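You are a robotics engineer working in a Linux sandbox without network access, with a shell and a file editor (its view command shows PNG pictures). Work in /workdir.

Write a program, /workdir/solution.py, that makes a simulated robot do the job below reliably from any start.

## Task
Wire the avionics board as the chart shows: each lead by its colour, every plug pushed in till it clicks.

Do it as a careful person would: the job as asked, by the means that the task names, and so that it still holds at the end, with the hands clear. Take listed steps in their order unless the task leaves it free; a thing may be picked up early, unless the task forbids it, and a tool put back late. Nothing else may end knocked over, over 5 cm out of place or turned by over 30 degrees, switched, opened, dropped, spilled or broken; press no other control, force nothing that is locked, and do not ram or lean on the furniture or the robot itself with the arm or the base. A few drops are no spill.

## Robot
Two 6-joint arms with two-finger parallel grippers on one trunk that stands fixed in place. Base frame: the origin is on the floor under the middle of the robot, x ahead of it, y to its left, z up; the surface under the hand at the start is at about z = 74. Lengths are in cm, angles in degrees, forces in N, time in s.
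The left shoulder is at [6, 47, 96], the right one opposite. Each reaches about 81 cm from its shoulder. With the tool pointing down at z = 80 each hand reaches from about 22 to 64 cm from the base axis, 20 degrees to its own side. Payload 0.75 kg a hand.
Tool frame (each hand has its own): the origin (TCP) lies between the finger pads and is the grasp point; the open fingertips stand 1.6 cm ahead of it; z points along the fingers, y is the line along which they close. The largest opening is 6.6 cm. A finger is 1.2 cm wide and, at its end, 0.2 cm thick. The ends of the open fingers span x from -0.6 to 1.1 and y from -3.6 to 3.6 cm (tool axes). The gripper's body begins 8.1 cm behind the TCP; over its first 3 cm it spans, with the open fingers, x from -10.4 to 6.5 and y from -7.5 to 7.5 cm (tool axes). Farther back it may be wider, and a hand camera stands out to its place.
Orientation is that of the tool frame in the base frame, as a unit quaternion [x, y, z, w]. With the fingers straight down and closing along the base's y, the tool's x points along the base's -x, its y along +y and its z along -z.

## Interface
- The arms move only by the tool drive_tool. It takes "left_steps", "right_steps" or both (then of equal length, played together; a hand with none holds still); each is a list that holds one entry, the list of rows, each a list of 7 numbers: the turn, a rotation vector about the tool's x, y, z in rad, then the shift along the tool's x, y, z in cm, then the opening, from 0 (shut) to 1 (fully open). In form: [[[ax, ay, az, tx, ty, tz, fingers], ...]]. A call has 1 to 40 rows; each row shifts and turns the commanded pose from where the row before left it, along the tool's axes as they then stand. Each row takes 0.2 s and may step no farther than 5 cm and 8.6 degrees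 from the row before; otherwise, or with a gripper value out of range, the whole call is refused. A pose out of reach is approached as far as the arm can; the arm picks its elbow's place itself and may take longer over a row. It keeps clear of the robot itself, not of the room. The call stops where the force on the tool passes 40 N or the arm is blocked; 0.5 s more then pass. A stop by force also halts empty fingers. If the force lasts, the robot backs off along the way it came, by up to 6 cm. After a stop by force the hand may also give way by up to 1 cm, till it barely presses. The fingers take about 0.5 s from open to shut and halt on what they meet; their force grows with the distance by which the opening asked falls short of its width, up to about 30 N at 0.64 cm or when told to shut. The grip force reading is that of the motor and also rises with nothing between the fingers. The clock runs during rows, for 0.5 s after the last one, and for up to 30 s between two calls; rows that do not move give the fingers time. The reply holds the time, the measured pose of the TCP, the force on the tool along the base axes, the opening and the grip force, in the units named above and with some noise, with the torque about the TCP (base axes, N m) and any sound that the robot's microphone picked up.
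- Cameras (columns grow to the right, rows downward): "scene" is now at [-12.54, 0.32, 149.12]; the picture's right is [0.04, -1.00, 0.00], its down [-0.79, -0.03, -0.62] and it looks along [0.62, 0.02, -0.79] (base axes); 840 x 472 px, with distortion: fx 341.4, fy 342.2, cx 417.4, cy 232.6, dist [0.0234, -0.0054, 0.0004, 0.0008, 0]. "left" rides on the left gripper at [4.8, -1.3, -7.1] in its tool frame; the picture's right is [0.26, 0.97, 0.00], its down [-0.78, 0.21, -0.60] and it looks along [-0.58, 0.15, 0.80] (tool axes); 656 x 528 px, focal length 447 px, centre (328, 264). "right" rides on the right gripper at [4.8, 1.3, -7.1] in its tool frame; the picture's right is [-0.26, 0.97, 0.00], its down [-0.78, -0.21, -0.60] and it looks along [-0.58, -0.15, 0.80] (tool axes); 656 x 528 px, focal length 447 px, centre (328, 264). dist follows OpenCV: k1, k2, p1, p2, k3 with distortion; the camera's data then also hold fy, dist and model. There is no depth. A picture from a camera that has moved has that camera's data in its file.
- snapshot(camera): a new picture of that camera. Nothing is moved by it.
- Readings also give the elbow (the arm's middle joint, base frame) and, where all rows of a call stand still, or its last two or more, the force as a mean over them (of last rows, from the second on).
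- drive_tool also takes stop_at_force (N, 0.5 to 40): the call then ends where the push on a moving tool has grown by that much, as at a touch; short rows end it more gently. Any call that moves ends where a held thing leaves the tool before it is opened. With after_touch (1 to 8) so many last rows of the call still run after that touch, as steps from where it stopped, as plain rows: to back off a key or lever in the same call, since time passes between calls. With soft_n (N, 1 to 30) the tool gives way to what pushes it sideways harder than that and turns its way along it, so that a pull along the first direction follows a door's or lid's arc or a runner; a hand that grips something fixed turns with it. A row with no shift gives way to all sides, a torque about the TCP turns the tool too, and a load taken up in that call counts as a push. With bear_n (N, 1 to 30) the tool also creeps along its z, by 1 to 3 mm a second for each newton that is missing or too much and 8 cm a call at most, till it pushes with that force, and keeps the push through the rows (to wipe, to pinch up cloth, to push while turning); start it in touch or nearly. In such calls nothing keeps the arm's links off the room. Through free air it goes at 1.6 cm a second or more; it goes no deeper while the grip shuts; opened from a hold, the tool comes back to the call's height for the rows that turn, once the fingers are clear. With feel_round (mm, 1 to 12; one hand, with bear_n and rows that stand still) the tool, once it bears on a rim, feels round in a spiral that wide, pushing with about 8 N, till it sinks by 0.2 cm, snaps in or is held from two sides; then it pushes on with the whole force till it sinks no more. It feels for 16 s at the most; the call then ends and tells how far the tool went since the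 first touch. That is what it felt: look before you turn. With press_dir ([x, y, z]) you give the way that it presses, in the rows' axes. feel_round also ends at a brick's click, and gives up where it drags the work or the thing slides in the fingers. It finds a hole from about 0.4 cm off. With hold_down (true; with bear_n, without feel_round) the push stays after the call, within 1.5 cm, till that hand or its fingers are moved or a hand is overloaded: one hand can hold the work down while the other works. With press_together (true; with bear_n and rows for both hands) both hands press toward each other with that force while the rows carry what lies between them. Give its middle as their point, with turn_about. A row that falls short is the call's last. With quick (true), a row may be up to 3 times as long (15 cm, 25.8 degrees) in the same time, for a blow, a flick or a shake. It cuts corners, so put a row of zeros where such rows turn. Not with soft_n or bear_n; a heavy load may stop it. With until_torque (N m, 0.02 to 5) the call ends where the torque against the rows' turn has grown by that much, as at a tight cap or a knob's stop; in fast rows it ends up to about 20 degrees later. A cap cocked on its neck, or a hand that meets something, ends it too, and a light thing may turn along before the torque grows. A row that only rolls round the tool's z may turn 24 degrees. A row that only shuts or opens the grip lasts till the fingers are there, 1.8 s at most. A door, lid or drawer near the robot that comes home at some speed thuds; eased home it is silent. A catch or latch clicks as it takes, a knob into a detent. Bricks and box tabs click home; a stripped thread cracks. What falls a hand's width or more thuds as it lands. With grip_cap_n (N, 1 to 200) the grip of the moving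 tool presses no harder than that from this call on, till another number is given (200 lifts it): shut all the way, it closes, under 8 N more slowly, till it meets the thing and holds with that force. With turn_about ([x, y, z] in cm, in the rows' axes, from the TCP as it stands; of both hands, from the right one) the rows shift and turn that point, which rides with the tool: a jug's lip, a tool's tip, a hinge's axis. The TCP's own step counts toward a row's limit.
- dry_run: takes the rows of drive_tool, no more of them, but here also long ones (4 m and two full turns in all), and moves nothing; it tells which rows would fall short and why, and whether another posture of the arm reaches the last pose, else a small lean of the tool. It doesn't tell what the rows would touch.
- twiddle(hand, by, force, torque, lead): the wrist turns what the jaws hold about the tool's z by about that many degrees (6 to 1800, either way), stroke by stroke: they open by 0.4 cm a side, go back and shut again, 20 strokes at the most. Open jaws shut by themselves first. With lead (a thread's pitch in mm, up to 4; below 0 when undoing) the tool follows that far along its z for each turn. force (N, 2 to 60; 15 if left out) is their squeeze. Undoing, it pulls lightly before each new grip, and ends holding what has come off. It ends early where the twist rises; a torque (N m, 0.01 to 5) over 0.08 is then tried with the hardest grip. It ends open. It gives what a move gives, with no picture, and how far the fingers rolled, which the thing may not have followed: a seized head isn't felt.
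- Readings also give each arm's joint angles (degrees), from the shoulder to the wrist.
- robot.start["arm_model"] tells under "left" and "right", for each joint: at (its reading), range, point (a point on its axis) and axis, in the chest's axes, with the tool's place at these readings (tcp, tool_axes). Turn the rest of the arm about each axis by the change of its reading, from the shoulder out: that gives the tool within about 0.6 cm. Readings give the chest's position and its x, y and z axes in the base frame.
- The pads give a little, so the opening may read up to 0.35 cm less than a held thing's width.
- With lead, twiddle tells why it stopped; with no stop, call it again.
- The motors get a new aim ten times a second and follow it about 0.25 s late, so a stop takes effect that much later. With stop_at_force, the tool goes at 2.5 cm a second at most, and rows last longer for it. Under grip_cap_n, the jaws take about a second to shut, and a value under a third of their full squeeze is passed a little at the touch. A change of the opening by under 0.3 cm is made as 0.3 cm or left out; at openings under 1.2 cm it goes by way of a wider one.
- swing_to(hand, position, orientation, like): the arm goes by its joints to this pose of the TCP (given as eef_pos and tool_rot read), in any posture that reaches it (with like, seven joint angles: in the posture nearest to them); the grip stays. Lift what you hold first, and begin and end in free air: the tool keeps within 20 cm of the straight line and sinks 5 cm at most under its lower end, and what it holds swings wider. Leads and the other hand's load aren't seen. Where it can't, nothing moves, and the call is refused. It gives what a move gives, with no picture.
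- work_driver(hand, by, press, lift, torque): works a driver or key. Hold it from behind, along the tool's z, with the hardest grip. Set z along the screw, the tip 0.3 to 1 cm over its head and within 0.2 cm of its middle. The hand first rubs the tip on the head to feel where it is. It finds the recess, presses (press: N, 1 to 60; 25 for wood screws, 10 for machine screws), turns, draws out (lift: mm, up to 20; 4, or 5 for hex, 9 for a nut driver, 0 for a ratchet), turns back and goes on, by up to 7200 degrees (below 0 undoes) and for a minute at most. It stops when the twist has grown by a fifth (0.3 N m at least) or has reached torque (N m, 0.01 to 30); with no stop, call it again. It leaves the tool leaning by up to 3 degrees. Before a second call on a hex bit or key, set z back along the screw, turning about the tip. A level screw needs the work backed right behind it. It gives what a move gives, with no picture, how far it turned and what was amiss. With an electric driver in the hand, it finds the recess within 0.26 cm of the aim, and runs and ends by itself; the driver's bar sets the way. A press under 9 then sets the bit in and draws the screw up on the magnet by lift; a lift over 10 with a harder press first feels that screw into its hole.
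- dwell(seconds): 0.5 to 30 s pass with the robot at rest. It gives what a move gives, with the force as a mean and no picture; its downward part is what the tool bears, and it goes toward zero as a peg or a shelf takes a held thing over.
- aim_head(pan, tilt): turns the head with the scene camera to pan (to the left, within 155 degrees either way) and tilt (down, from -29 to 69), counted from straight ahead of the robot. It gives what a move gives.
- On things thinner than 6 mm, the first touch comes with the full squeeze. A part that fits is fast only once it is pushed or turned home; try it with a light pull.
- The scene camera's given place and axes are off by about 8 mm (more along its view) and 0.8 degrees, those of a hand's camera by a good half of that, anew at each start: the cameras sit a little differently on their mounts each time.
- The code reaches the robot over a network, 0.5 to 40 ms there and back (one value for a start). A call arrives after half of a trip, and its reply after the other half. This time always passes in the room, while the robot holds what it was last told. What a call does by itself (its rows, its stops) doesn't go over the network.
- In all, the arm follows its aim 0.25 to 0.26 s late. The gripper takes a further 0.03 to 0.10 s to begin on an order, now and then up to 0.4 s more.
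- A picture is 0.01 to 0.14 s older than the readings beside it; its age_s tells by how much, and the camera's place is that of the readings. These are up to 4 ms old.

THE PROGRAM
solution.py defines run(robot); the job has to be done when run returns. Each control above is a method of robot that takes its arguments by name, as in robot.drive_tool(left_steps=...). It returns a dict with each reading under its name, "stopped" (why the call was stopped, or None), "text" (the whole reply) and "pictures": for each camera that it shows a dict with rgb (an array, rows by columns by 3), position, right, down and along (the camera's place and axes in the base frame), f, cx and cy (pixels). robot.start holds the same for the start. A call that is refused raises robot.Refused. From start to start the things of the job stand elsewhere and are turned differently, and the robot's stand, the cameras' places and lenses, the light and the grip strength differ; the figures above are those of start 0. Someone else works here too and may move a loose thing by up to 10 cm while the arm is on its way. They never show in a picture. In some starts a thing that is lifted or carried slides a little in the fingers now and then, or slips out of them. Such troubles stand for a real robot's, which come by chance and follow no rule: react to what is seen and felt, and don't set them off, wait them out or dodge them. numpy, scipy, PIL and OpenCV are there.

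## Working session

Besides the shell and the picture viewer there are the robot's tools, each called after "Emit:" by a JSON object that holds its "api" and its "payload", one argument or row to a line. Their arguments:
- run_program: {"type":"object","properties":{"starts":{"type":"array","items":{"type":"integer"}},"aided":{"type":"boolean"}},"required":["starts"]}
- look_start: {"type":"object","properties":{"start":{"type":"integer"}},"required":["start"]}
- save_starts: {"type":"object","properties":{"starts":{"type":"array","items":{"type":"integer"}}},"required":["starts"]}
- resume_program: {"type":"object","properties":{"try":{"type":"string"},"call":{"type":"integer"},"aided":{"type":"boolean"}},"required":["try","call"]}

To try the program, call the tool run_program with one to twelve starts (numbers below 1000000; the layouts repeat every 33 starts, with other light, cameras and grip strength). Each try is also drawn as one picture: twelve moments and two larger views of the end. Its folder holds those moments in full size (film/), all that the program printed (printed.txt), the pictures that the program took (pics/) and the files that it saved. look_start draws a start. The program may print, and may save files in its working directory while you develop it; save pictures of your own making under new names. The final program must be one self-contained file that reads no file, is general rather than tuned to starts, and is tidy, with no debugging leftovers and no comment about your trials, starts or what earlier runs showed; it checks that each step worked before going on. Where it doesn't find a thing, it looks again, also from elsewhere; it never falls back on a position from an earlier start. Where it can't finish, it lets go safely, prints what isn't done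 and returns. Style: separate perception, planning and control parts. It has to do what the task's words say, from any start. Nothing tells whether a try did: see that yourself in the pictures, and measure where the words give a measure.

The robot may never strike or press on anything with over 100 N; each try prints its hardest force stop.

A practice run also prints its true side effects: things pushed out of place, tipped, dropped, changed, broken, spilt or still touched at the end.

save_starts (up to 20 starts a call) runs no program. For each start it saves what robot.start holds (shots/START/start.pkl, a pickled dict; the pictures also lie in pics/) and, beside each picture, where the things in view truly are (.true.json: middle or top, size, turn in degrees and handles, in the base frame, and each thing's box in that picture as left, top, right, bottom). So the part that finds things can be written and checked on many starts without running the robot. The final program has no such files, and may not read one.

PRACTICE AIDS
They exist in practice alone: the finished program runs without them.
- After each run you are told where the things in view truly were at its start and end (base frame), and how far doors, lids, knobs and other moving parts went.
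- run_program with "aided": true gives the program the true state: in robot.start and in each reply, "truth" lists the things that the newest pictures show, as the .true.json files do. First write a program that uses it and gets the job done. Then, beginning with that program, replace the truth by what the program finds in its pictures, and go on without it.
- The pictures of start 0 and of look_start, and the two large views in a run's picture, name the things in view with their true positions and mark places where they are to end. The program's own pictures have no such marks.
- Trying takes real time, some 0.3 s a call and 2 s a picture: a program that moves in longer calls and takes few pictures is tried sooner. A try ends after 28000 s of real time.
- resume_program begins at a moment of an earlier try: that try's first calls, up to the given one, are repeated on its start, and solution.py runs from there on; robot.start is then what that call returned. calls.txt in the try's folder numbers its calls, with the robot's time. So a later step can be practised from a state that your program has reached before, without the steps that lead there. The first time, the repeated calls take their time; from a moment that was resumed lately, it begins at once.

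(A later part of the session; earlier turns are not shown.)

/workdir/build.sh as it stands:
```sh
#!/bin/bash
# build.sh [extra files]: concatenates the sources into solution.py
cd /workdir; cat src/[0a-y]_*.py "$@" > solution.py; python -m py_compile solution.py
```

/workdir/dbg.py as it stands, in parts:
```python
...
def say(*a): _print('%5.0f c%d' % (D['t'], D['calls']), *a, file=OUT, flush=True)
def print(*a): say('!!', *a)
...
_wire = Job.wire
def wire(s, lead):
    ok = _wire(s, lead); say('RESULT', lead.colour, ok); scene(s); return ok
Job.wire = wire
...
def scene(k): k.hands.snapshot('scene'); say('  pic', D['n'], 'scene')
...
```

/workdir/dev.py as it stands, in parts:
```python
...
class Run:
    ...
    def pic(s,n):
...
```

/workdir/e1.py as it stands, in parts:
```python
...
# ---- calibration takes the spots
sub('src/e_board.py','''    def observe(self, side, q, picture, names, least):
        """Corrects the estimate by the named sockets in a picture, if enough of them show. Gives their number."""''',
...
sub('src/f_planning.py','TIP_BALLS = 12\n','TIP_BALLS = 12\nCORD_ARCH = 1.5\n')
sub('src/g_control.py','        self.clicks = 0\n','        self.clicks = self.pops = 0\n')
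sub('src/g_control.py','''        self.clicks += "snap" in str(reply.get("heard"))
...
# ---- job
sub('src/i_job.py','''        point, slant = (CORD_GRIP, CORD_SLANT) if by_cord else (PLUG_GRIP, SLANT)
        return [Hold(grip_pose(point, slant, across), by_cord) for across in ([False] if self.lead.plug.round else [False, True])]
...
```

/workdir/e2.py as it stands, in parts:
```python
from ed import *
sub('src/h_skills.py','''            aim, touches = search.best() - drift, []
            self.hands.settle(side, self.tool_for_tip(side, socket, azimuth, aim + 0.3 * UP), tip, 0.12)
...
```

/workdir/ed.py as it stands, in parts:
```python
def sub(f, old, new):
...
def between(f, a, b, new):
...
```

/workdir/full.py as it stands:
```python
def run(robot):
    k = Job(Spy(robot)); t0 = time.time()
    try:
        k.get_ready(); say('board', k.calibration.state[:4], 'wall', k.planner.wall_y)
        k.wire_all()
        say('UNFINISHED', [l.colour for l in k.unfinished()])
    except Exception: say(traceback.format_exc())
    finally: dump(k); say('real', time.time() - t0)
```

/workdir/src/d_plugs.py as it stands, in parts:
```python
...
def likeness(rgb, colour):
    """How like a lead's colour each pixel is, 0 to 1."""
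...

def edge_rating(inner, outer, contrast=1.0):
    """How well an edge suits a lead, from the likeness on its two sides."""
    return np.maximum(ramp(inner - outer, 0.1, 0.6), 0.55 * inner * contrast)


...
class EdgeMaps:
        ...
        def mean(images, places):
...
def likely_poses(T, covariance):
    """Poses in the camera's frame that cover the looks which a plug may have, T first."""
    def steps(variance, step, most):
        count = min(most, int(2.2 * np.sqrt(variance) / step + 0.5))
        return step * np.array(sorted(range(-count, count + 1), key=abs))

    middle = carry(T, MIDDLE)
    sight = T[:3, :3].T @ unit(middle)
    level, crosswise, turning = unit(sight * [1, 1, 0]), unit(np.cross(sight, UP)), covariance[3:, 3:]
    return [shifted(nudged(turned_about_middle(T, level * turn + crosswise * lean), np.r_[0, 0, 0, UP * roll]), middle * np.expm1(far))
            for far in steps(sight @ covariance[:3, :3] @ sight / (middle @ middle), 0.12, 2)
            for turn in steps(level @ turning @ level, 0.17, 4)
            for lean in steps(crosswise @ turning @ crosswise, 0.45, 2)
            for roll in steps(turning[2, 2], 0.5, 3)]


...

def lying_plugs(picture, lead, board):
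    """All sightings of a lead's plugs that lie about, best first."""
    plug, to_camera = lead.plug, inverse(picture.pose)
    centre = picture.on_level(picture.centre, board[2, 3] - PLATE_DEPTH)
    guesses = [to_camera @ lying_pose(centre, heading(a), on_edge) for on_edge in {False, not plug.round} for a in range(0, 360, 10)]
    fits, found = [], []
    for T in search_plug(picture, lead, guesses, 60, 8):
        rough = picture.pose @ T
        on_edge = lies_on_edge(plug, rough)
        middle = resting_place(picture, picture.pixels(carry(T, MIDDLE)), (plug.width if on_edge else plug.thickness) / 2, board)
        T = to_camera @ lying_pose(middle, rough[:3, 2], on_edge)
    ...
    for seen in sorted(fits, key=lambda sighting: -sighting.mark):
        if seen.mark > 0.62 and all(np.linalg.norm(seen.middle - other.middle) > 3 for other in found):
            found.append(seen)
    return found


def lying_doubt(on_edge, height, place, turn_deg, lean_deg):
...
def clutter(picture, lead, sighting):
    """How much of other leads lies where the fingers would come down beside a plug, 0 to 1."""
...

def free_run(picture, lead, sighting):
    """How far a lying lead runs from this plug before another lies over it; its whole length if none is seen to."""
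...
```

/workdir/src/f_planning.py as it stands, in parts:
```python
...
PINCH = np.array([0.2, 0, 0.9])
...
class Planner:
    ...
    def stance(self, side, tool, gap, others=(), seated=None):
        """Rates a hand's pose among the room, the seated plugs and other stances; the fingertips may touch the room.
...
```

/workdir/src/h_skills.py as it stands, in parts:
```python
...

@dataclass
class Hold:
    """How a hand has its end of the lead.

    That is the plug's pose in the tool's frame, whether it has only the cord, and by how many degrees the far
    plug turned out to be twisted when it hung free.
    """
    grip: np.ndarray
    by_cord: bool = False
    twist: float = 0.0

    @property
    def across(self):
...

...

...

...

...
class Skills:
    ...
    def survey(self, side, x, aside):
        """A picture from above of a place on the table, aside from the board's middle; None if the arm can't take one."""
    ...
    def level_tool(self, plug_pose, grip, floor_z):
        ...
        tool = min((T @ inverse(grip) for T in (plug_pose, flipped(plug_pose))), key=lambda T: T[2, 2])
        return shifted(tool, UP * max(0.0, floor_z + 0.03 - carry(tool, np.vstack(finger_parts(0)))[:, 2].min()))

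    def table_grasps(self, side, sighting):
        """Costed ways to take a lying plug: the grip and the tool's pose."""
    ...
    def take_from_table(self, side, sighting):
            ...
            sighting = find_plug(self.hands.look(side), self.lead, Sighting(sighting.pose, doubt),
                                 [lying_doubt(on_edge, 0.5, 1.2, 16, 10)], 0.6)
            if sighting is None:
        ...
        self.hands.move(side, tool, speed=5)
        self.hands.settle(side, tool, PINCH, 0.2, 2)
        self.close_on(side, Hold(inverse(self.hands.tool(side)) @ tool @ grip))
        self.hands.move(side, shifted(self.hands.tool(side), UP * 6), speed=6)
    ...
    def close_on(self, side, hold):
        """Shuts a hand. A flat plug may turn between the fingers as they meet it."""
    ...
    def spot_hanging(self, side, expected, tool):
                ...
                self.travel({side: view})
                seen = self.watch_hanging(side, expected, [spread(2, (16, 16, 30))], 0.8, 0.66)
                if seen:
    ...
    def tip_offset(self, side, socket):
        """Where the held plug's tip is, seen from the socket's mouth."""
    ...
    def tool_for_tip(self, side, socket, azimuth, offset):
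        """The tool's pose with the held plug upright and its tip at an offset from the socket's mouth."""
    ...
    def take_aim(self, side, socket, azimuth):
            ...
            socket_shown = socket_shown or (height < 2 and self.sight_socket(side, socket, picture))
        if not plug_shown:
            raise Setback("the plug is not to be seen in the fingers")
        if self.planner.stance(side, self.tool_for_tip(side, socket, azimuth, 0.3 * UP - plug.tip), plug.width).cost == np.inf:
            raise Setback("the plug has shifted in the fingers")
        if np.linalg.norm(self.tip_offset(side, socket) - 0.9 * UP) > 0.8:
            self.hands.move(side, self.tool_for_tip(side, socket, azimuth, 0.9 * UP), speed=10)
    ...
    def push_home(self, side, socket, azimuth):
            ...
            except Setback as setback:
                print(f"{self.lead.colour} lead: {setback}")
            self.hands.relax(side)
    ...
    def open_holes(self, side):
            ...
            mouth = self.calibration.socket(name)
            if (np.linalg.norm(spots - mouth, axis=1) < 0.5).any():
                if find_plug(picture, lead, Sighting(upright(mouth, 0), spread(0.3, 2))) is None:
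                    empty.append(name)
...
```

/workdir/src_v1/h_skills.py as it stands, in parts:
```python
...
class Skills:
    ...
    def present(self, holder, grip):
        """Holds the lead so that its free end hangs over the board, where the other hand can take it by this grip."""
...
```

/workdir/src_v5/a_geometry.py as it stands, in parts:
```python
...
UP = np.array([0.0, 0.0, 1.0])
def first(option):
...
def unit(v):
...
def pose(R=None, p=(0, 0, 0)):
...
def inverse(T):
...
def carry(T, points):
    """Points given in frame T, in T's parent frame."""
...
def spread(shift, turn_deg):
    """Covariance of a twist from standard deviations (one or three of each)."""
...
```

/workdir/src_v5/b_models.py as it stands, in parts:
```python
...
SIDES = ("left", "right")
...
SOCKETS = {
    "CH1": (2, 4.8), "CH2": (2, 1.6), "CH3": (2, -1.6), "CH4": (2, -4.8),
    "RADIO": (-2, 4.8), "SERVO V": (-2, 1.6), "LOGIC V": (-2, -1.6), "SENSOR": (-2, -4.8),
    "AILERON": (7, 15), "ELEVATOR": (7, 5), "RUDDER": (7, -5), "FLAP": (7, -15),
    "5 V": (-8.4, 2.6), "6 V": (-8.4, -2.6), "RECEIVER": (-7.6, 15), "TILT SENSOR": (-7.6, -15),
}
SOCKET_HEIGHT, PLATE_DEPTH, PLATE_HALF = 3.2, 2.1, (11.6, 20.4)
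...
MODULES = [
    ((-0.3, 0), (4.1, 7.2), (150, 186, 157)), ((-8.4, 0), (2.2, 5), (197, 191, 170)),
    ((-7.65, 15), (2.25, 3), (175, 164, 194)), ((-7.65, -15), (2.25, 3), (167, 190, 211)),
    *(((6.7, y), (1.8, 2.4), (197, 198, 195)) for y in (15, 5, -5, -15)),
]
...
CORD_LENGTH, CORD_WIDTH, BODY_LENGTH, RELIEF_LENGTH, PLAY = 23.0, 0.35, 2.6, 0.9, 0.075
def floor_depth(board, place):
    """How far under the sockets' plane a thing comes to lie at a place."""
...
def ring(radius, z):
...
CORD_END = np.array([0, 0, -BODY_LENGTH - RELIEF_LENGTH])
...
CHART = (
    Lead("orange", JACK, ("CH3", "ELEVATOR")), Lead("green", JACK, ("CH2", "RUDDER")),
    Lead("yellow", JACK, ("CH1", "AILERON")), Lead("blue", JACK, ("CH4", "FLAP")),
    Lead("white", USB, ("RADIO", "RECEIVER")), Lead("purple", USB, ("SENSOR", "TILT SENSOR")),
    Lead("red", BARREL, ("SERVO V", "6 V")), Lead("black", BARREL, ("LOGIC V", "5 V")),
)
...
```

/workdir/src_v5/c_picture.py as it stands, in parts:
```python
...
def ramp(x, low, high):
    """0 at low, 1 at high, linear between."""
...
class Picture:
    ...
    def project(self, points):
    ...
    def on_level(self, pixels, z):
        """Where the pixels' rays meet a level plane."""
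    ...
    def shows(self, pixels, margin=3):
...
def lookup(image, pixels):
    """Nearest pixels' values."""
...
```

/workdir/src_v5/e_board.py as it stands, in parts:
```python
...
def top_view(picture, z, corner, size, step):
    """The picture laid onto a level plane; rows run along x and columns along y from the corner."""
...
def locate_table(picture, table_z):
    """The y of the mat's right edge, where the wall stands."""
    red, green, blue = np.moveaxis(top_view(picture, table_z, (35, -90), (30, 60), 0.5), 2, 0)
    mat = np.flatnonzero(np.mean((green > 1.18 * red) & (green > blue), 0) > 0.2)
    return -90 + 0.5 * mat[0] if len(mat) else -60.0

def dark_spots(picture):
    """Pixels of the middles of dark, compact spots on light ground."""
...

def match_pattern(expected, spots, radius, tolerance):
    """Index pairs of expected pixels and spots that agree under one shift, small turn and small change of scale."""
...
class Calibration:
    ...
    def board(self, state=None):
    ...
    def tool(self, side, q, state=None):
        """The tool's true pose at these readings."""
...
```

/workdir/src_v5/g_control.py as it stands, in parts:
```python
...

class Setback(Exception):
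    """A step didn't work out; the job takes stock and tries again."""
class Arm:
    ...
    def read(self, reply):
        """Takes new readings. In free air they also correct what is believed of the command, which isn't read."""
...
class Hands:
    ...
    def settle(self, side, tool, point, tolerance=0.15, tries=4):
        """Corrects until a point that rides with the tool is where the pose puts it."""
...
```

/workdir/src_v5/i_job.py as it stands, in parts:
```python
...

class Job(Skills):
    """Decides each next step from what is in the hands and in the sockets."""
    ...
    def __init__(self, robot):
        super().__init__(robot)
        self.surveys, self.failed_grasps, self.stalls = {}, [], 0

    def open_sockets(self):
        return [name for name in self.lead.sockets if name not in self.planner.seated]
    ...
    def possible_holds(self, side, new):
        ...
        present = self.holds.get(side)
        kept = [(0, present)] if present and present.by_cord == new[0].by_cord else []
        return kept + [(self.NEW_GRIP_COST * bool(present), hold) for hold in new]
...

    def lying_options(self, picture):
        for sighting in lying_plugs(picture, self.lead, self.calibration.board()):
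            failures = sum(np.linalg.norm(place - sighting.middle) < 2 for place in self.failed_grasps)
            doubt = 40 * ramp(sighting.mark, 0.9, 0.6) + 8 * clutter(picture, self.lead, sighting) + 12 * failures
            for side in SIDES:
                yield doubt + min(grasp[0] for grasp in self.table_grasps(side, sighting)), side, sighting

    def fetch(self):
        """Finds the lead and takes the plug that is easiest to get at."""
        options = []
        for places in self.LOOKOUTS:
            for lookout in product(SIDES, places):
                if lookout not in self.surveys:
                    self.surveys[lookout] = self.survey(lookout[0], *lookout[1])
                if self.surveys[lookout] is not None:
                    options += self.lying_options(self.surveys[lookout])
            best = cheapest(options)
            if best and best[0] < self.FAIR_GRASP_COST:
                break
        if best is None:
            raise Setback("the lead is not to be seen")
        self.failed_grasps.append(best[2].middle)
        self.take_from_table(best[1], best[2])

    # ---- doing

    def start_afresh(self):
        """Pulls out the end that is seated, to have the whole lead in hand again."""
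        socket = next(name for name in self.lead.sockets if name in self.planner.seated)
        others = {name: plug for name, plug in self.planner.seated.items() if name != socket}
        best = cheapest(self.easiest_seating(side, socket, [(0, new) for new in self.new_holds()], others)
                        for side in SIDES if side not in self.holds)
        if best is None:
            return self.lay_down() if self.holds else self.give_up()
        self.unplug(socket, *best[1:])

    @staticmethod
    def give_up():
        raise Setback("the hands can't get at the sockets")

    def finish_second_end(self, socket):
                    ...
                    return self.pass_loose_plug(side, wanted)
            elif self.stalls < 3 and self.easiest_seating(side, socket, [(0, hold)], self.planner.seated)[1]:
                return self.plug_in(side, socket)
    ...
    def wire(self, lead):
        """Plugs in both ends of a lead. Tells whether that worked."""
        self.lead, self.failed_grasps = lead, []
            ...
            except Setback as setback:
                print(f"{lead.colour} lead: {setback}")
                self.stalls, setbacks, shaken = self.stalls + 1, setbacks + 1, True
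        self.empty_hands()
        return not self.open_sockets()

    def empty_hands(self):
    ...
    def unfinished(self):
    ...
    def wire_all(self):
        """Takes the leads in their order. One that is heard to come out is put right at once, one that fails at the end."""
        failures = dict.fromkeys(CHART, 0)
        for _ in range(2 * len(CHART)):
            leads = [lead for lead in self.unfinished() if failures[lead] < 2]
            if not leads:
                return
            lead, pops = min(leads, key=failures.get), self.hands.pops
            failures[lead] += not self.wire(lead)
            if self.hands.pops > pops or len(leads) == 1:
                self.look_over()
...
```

```bash
cd /workdir && grep -l 'not to be seen in the fingers' runs/01[4-7]*/dbg.txt; python - <<'E'
from ed import *
between('src/d_plugs.py','def free_run(',None,'''def follow_cord(picture, lead, sighting):
    """How far a lying lead shows unbroken from this plug on, and the lead that lies over it there, if any."""
    own = ((likeness(picture.rgb, lead.colour) > 0.3) & (picture.hidden == 0)).astype(np.uint8)
    middle = picture.project(sighting.middle)
    cv2.line(own, *(tuple(map(int, pixel)) for pixel in (middle, picture.project(carry(sighting.pose, CORD_END)))), 1, 3)
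    labels = cv2.connectedComponents(own)[1]
    pixels = np.argwhere(labels == lookup(labels, middle))[:, ::-1]
    distances = np.linalg.norm(picture.on_level(pixels, sighting.middle[2]) - sighting.middle, axis=1)
    around = pixels[distances.argmax()] + np.array(list(product(range(-5, 6), repeat=2)))
    if distances.max() > CORD_LENGTH + 2 or not picture.shows(around).all():
        return CORD_LENGTH, None
    shares = [(np.mean(likeness(lookup(picture.rgb, around), other.colour) > 0.4), other) for other in CHART if other is not lead]
    return distances.max(), max([(0.12, None)] + shares, key=first)[1]
''')
sub('src/d_plugs.py','''def edge_rating(inner''','''def is_mat(rgb):
    return (rgb[..., 1] > 1.18 * rgb[..., 0]) & (rgb[..., 1] > rgb[..., 2])


def edge_rating(inner''')
sub('src/e_board.py','''    red, green, blue = np.moveaxis(top_view(picture, table_z, (35, -90), (30, 60), 0.5), 2, 0)
    mat = np.flatnonzero(np.mean((green > 1.18 * red) & (green > blue), 0) > 0.2)
''','''    mat = np.flatnonzero(is_mat(top_view(picture, table_z, (35, -90), (30, 60), 0.5)).mean(0) > 0.2)
''')
sub('src/d_plugs.py','''def lying_plugs(picture, lead, board):
    """All sightings of a lead's plugs that lie about, best first."""''','''def on_mat_or_board(picture, place, board):
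    around = place + ring(3, -0.5)
    pixels = picture.project(around)
    fitting = is_mat(lookup(picture.rgb, pixels)) | [floor_depth(board, point) < SOCKET_HEIGHT for point in around]
    return 2 * np.sum(fitting & picture.shows(pixels)) > picture.shows(pixels).sum()


def lying_plugs(picture, lead, board):
    """All sightings of a lead's plugs that lie about, best first."""''')
sub('src/d_plugs.py','''        if seen.mark > 0.62 and all(np.linalg.norm(seen.middle - other.middle) > 3 for other in found):
            found.append(seen)
    return found
''','''        if seen.mark > 0.68 and all(np.linalg.norm(seen.middle - other.middle) > 3 for other in found):
            found.append(seen)
    return [seen for seen in found if on_mat_or_board(picture, seen.middle, board)]
''')
sub('src/d_plugs.py','''steps(level @ turning @ level, 0.17, 4)''','''steps(level @ turning @ level, 0.17, 8)''')
sub('src/d_plugs.py','''steps(crosswise @ turning @ crosswise, 0.45, 2)''','''steps(crosswise @ turning @ crosswise, 0.45, 3)''')
E
cat > t46.py <<'E'
from dev import *
for d in [f'runs/{a}' for a in sys.argv[1:]]:
    R=Run(d[5:]); print(d[5:])
    ns=[n for n in range(12,20) if n in R.looks and R.looks[n]['tool'][2,3]>95 and abs(R.looks[n]['tool'][1,3]-R.looks[n]['board'][1,3])>19][:4]
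    for lead in CHART:
        out=[]
        for n in ns:
            if (R.looks[n]['side']=='left')!=(lead.colour in('orange','black','yellow','white')): continue
            p=R.pic(n)
            for s in lying_plugs(p,lead,R.looks[n]['board']):
                r,c=follow_cord(p,lead,s); out.append('%d:(%.0f,%.0f) m%.2f r%.0f%s'%(n,*s.middle[:2],s.mark,r,' <'+c.colour if c else ''))
        if len(out)<2 or any('r23' not in o for o in out): print('  ',lead.colour,*out,sep='  ',flush=True)
E
python t46.py 017_start{0,4,8,11,14,22,21} > v/a.txt & python t46.py 016_start{2,10,17,18,23} 017_start{6,15} > v/b.txt; wait; cat v/a.txt v/b.txt
```

```text
runs/015_start0/dbg.txt
runs/015_start12/dbg.txt
runs/015_start16/dbg.txt
runs/015_start19/dbg.txt
runs/015_start5/dbg.txt
runs/015_start7/dbg.txt
runs/017_start15/dbg.txt
017_start0
    yellow  13:(56,26) m1.00 r18 <black  13:(30,17) m0.99 r9 <black  14:(30,17) m0.98 r23  14:(56,27) m0.95 r23
    white  13:(41,24) m0.98 r12 <yellow  14:(41,25) m0.71 r12 <yellow
    purple  15:(43,-36) m0.96 r14 <green  16:(43,-36) m0.91 r14 <green  16:(69,-28) m0.82 r13 <green
017_start4
    yellow  14:(33,24) m0.97 r6 <black  14:(60,27) m0.92 r20 <black  15:(60,27) m1.00 r21 <black  15:(33,25) m0.98 r6 <black
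017_start8
    orange  14:(58,32) m0.92 r14 <black  15:(32,40) m1.00 r13 <black  15:(58,32) m0.99 r14 <black
    green  16:(30,-29) m0.97 r13 <purple  16:(57,-37) m0.89 r14 <purple  17:(30,-30) m0.94 r12 <purple  17:(57,-37) m0.89 r14 <purple
017_start11
    orange  14:(40,20) m0.94 r12 <yellow  15:(39,20) m0.92 r12 <yellow
    green  16:(55,-31) m0.97 r7 <purple  16:(29,-25) m0.96 r20 <purple  17:(29,-25) m0.89 r23  17:(55,-30) m0.85 r23
    red  17:(38,-51) m0.97 r23
017_start14
    yellow  14:(55,15) m0.98 r14 <white  14:(28,21) m0.97 r13 <white  15:(28,21) m0.97 r13 <white
017_start22
    green  15:(35,-32) m0.95 r23
    blue  15:(34,-43) m1.00 r18 <purple  16:(61,-39) m0.99 r8 <purple  16:(34,-43) m0.98 r18 <purple
017_start21
    orange  15:(42,40) m0.99 r23
    white  14:(41,19) m1.00 r23  15:(35,64) m0.77 r3
016_start2
    green  16:(48,-32) m0.93 r5 <purple  16:(22,-24) m0.85 r21 <purple  17:(48,-32) m0.84 r5 <purple
016_start10
016_start17
    black  14:(35,23) m0.95 r18 <white  14:(62,21) m0.90 r9 <white  15:(35,24) m0.88 r23
016_start18
    green  15:(34,-39) m0.97 r23  16:(62,-41) m0.94 r23  16:(44,-40) m0.79 r20 <white
016_start23
    orange  14:(36,33) m1.00 r23
    green  15:(41,-36) m0.93 r23
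    yellow  13:(37,22) m0.99 r15 <black  13:(64,20) m0.92 r12 <black  14:(64,20) m1.00 r12 <black  14:(37,22) m1.00 r15 <black
017_start6
    red  16:(21,-41) m0.94 r23  17:(46,-52) m0.98 r13 <blue  17:(21,-41) m0.92 r14 <blue
017_start15
    red  16:(36,-43) m0.95 r23
    black  13:(31,30) m0.97 r15 <yellow  13:(58,29) m0.91 r11 <yellow  14:(31,30) m0.98 r16 <yellow  14:(58,29) m0.95 r10 <yellow
```

```bash
cd /workdir && python - <<'E'
from ed import *
between('src/i_job.py','    def lying_options(self, picture):','    # ---- doing','''    def lying_options(self, picture):
        for sighting in lying_plugs(picture, self.lead, self.calibration.board()):
            run, cover = follow_cord(picture, self.lead, sighting)
            failures = sum(np.linalg.norm(place - sighting.middle) < 2 for place in self.failed_grasps)
            doubt = 40 * ramp(sighting.mark, 0.9, 0.6) + 8 * clutter(picture, self.lead, sighting) + 12 * failures
            doubt += 6 * ramp(run, 20, 5) if cover else 25 * ramp(run, 6, 3)
            for side in SIDES:
                cost = doubt + min(grasp[0] for grasp in self.table_grasps(side, sighting))
                yield Pick(cost, side, sighting, cover if sighting.mark > 0.85 else None)

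    def search(self):
        """The ways to pick the lead up, cheapest first. It looks farther afield only while none is fair."""
        picks = []
        for places in self.LOOKOUTS:
            for lookout in product(SIDES, places):
                if lookout not in self.surveys:
                    self.surveys[lookout] = self.survey(lookout[0], *lookout[1])
                if self.surveys[lookout] is not None:
                    picks += self.lying_options(self.surveys[lookout])
            picks.sort(key=lambda pick: pick.cost)
            if picks and picks[0].cost < self.FAIR_GRASP_COST:
                break
        return picks

    def goes_first(self, cover):
        """A lead with round plugs rolls far when one is drawn from under it, so it is taken before that one."""
        return cover.plug.round and not self.failures[cover] and not any(name in self.planner.seated for name in cover.sockets)

    def fetch(self, passed=()):
        """Finds the lead, or turns to one that lies across it, and takes the plug that is easiest to get at."""
        picks = self.search()
        for pick in picks:
            if pick.cover and pick.cover not in passed and self.goes_first(pick.cover):
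                passed, self.lead = (*passed, self.lead), pick.cover
                return self.fetch(passed)
        if not picks or picks[0].cost == np.inf:
            raise Setback("the lead lies out of reach" if picks else "the lead is not to be seen")
        self.surveys = {lookout: picture for lookout, picture in self.surveys.items() if lookout[0] != picks[0].side}
        self.failed_grasps.append(picks[0].sighting.middle)
        self.take_from_table(picks[0].side, picks[0].sighting)

''')
sub('src/i_job.py','''class Job(Skills):''','''@dataclass
class Pick:
    """A hand that can take a lying plug, and the lead that lies across its cord, if any."""
    cost: float
    side: str
    sighting: Sighting
    cover: Lead


class Job(Skills):''')
sub('src/i_job.py','''        self.surveys, self.failed_grasps, self.stalls = {}, [], 0
''','''        self.surveys, self.failed_grasps, self.stalls = {}, [], 0
        self.failures = dict.fromkeys(CHART, 0)
''')
sub('src/i_job.py','''        """Plugs in both ends of a lead. Tells whether that worked."""''','''        """Plugs in both ends of a lead, or of one that has to go before it."""''')
sub('src/i_job.py','''                print(f"{lead.colour} lead: {setback}")''','''                print(f"{self.lead.colour} lead: {setback}")''')
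sub('src/i_job.py','''        self.empty_hands()
        return not self.open_sockets()
''','''        self.empty_hands()
        self.failures[self.lead] += bool(self.open_sockets())
''')
between('src/i_job.py','        failures = dict.fromkeys(CHART, 0)\n','            if self.hands.pops > pops','''        for _ in range(2 * len(CHART)):
            leads, pops = [lead for lead in self.unfinished() if self.failures[lead] < 2], self.hands.pops
            if not leads:
                return
            self.wire(min(leads, key=self.failures.get))
''')
# unsound holds
sub('src/h_skills.py','''    That is the plug's pose in the tool's frame, whether it has only the cord, and by how many degrees the far
    plug turned out to be twisted when it hung free.
    """
    grip: np.ndarray
    by_cord: bool = False
    twist: float = 0.0
''','''    That is the plug's pose in the tool's frame, whether it has only the cord, by how many degrees the far plug
    turned out to be twisted when it hung free, and whether the plug has shifted too far to be pushed home.
    """
    grip: np.ndarray
    by_cord: bool = False
    twist: float = 0.0
    spoilt: bool = False
''')
between('src/h_skills.py','''        if not plug_shown:
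            raise Setback("the plug is not to be seen in the fingers")''','''        if np.linalg.norm(self.tip_offset(side, socket) - 0.9 * UP) > 0.8:''','''        home = self.planner.stance(side, self.tool_for_tip(side, socket, azimuth, 0.3 * UP - plug.tip), plug.width)
        if not plug_shown or home.cost == np.inf:
            self.holds[side].spoilt = True
            raise Setback("the plug has shifted in the fingers")
''')
sub('src/i_job.py','''if present and present.by_cord == new[0].by_cord else []''','''if present and present.by_cord == new[0].by_cord and not present.spoilt else []''')
sub('src/i_job.py','''            elif self.stalls < 3 and self.easiest_seating''','''            elif self.stalls < 3 and not hold.spoilt and self.easiest_seating''')
# table pick
sub('src/h_skills.py','''        self.hands.settle(side, tool, PINCH, 0.2, 2)
        self.close_on(side, Hold(inverse(self.hands.tool(side)) @ tool @ grip))''','''        if self.arms[side].wrench[2] < TOUCH:
            self.hands.settle(side, tool, PINCH, 0.2, 1)
        self.close_on(side, Hold(inverse(self.hands.tool(side)) @ tool @ grip))''')
sub('src/h_skills.py','''floor_z + 0.03 - carry''','''floor_z + 0.08 - carry''')
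sub('src/h_skills.py','''[lying_doubt(on_edge, 0.5, 1.2, 16, 10)], 0.6)''','''[lying_doubt(on_edge, 0.5, 1.2, 16, 10)], 0.68)''')
sub('src/g_control.py','''class Setback(Exception):''','''TOUCH = 5.0


class Setback(Exception):''')
sub('src/h_skills.py','''[spread(2, (16, 16, 30))], 0.8, 0.66)''','''[spread(2, (16, 16, 30)), spread(2.5, (35, 35, 30))], 0.8, 0.66)''')
# empty sockets
sub('src/e_board.py','''def match_pattern(''','''def shows_bare(picture, board, name):
    """Whether the module's top shows behind a socket, where a plug in it would stand before it."""
    mouth = carry(board, [*SOCKETS[name], 0])
    away = unit((mouth - picture.pose[:3, 3]) * [1, 1, 0])
    pixels = picture.project([mouth + far * away + aside * np.cross(away, UP) for far in (0.8, 1, 1.2) for aside in (-0.25, 0, 0.25)])
    seen = np.median(lookup(picture.rgb, pixels), 0)
    top = next(np.array(colour) for middle, size, colour in MODULES if (abs(np.subtract(SOCKETS[name], middle)) < size).all())
    return picture.shows(pixels).all() and seen.sum() > 0.5 * top.sum() and np.linalg.norm(seen / seen.sum() - top / top.sum()) < 0.03


def match_pattern(''')
sub('src/h_skills.py','''            if (np.linalg.norm(spots - mouth, axis=1) < 0.5).any():
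''','''            if (np.linalg.norm(spots - mouth, axis=1) < 0.5).any() and shows_bare(picture, self.calibration.board(), name):
''')
sub('dbg.py','''    ok = _wire(s, lead); say('RESULT', lead.colour, ok); scene(s); return ok''','''    _wire(s, lead); say('RESULT', s.lead.colour, not s.open_sockets()); scene(s)''')
E
cat > t49.py <<'E'
from dev import *
import re
for d in sorted(glob.glob('runs/017_start*')):
    R=Run(d[5:]); T=open(d+'/dbg.txt').read(); done=set(); seated=set()
    for m in re.finditer(r'c(\d+) (RESULT (\w+) (\w+)|LOOK_OVER)',T):
        if m.group(3):
            l=[l for l in CHART if l.colour==m.group(3)][0]
            if m.group(4)=='True': seated|=set(l.sockets)
            continue
        c=int(m.group(1))
        for n in [n for n,L in R.looks.items() if L['call']>c][:2]:
            p=R.pic(n); b=R.looks[n]['board']; spots=p.on_level(dark_spots(p),b[2,3]); o=[]
            for name in SOCKETS:
                mouth=carry(b,[*SOCKETS[name],0]); dk=(np.linalg.norm(spots-mouth,axis=1)<.5).any(); bare=shows_bare(p,b,name)
                if name in seated and (bare): o.append('SEATED:%s %d%d'%(name,dk,bare))
                if name not in seated: o.append('%s %d%d'%(name[:6],dk,bare))
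            print(d[9:],n,*o,sep=' | ')
E
python t49.py
```

```text
start0 | 76 | RADIO 11 | SERVO  11 | LOGIC  11 | SENSOR 00 | 5 V 11 | 6 V 11 | RECEIV 00 | TILT S 00
start0 | 77 | RADIO 11 | SERVO  11 | LOGIC  11 | SENSOR 11 | 5 V 01 | 6 V 11 | RECEIV 00 | TILT S 11
start0 | 122 | SERVO  11 | LOGIC  11 | SENSOR 00 | 5 V 01 | 6 V 00 | TILT S 00
start0 | 123 | SERVO  11 | LOGIC  11 | SENSOR 10 | 5 V 11 | 6 V 11 | TILT S 11
start1 | 127
start1 | 128
start11 | 124
start11 | 125
start14 | 129
start14 | 130 | SEATED:6 V 01
start15 | 96 | SERVO  11 | LOGIC  11 | SENSOR 11 | 5 V 11 | 6 V 00 | TILT S 00
start15 | 97 | SERVO  11 | LOGIC  11 | SENSOR 11 | 5 V 01 | 6 V 11 | TILT S 00
start15 | 170 | SEATED:CH2 11 | SERVO  11 | LOGIC  11 | SENSOR 11 | SEATED:RUDDER 01 | 5 V 11 | 6 V 00 | TILT S 00
start15 | 171 | SEATED:CH2 11 | SERVO  11 | LOGIC  11 | SENSOR 11 | SEATED:RUDDER 11 | 5 V 01 | 6 V 11 | TILT S 00
start15 | 190 | SEATED:CH2 11 | SERVO  11 | LOGIC  11 | SENSOR 11 | SEATED:RUDDER 01 | 5 V 11 | 6 V 00 | TILT S 00
start21 | 112
start21 | 113
start22 | 96 | SERVO  11 | LOGIC  11 | SENSOR 00 | 5 V 11 | 6 V 11 | TILT S 11
start22 | 97 | SERVO  00 | LOGIC  00 | SENSOR 00 | 5 V 00 | 6 V 00 | TILT S 00
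start22 | 150 | SENSOR 00 | TILT S 11
start24 | 112 | SERVO  11 | LOGIC  11 | SENSOR 11 | 5 V 11 | 6 V 11 | TILT S 00
start24 | 113 | SERVO  11 | LOGIC  11 | SENSOR 11 | 5 V 00 | 6 V 11 | TILT S 11
start6 | 122
start6 | 123 | SEATED:6 V 01
start8 | 112
start8 | 113
start9 | 113
start9 | 114
```

```bash
cd /workdir && ./build.sh dbg.py full.py && (python fake.py full.py 0 > /dev/null 2>v/e0.txt & python fake.py full.py 11 >/dev/null 2>v/e1.txt; wait); tail -3 v/e0.txt v/e1.txt; grep -E '!!|RESULT|Error|UNFIN|real' fake/0.txt fake/11.txt | cut -c1-150; sed -n 1,60p fake.py
```

```text
fake/0.txt:   90 c79 RESULT orange True
fake/0.txt:  145 c130 RESULT green True
fake/0.txt:  202 c181 RESULT yellow True
fake/0.txt:  279 c244 RESULT blue True
fake/0.txt:  338 c296 RESULT white True
fake/0.txt:  415 c360 RESULT purple True
fake/0.txt:  472 c411 RESULT red True
fake/0.txt:  530 c462 RESULT black True
fake/0.txt:  541 c471 UNFINISHED []
fake/0.txt:  541 c471 real 62.1580114364624
fake/0.txt:  541 c471 !! cpu 62.225335121154785
fake/11.txt:   91 c80 RESULT orange True
fake/11.txt:  146 c131 RESULT green True
fake/11.txt:  202 c181 RESULT yellow True
fake/11.txt:  259 c232 RESULT blue True
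fake/11.txt:  311 c283 RESULT white True
fake/11.txt:  382 c347 RESULT purple True
fake/11.txt:  438 c398 RESULT red True
fake/11.txt:  494 c448 RESULT black True
fake/11.txt:  504 c457 UNFINISHED []
fake/11.txt:  504 c457 real 65.04781079292297
fake/11.txt:  504 c457 !! cpu 65.09251856803894
# kinematic stand-in for the robot: catches plain programming and planning errors before a real run
exec(open('dev.py').read())
N=int(sys.argv[2]); d=load(f'shots/{N}/start.pkl')
class Fake:
    start=d
    class Refused(Exception): pass
    def __init__(s): s.r={k:v for k,v in d.items() if k!='pictures'}; s.r['stopped']=None; s.r['text']=''; s.ch={h:Chain(d['arm_model'][h],pose(None,[0,0,96])) for h in SIDES}; s.M={h:inverse(read_tool(d,h))@Picture(d['pictures'][h]).pose for h in SIDES}
    def snapshot(s,camera):
        p=dict(d['pictures'][camera])
        if camera in SIDES: T=read_tool(s.r,camera)@s.M[camera]; p.update(right=T[:3,0],down=T[:3,1],along=T[:3,2],position=T[:3,3])
        return {'pictures':{camera:p}}
    def aim_head(s,**k): return s.r
    def dwell(s,**k): return s.r
    def drive_tool(s,**k):
        for h in SIDES:
            if h+'_steps' in k:
                T=read_tool(s.r,h); q=np.radians(s.r[h+'_joint angles']); m=s.ch[h].moving; assert len(k[h+'_steps'][0])<=40
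                for w in k[h+'_steps'][0]: T=nudged(T,np.r_[w[3:6],w[:3]]); q[m]=s.ch[h].solve(T,q[m])
                s.r[h+'_eef_pos']=T[:3,3]; s.r[h+'_tool_rot']=Rotation.from_matrix(T[:3,:3]).as_quat(); s.r[h+'_joint angles']=np.degrees(q); s.r[h+'_finger_gap']=w[6]*6.6 or GAP[h]
        s.r['t']+=.5+.2*len(k.get('left_steps',k.get('right_steps'))[0]); s.r['heard']='snap'
        return dict(s.r)
Arm.LAG_BACK=Arm.LAG_FORTH=np.zeros(6)
Calibration.observe=lambda *a:9
find_mouth=lambda *a:np.zeros(2)
fit_fingers=lambda p,m,g:(m,spread(.01,.01))
colour_gains=lambda *a:np.ones(3)
find_plug=lambda p,l,e,*a:Sighting(e.pose,spread(.1,2),1)
if len(sys.argv)>3: CHART=tuple(next(l for l in CHART if l.colour==c) for c in sys.argv[3].split(','))
TAG=sys.argv[4] if len(sys.argv)>4 else ''
exec(open('keys.py').read()); start_number=lambda r:N; clutter=lambda *a:0
lying_plugs=lambda p,l,z:[Sighting(pose(frame_along([-1,0,0],[0,-1,0]),(27,32 if l.colour in 'orange yellow white black' else -40,74.6)),spread(.1,2),1)]
exec(open('dbg.py').read().replace("'dbg.txt'","'fake/%d%s.txt'"%(N,TAG)).replace("pickle.dump((LOG, st), open(name, 'wb'))","pass")); GAP={}
_c=Skills.close_on
def c_(s,side,hold): GAP[side]=hold.width(s.lead.plug)-.15; _c(s,side,hold)
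Skills.close_on=c_
exec(open(sys.argv[1]).read()); t=time.time(); run(Fake()); print('cpu',time.time()-t)tail: option used in invalid context -- 3
```

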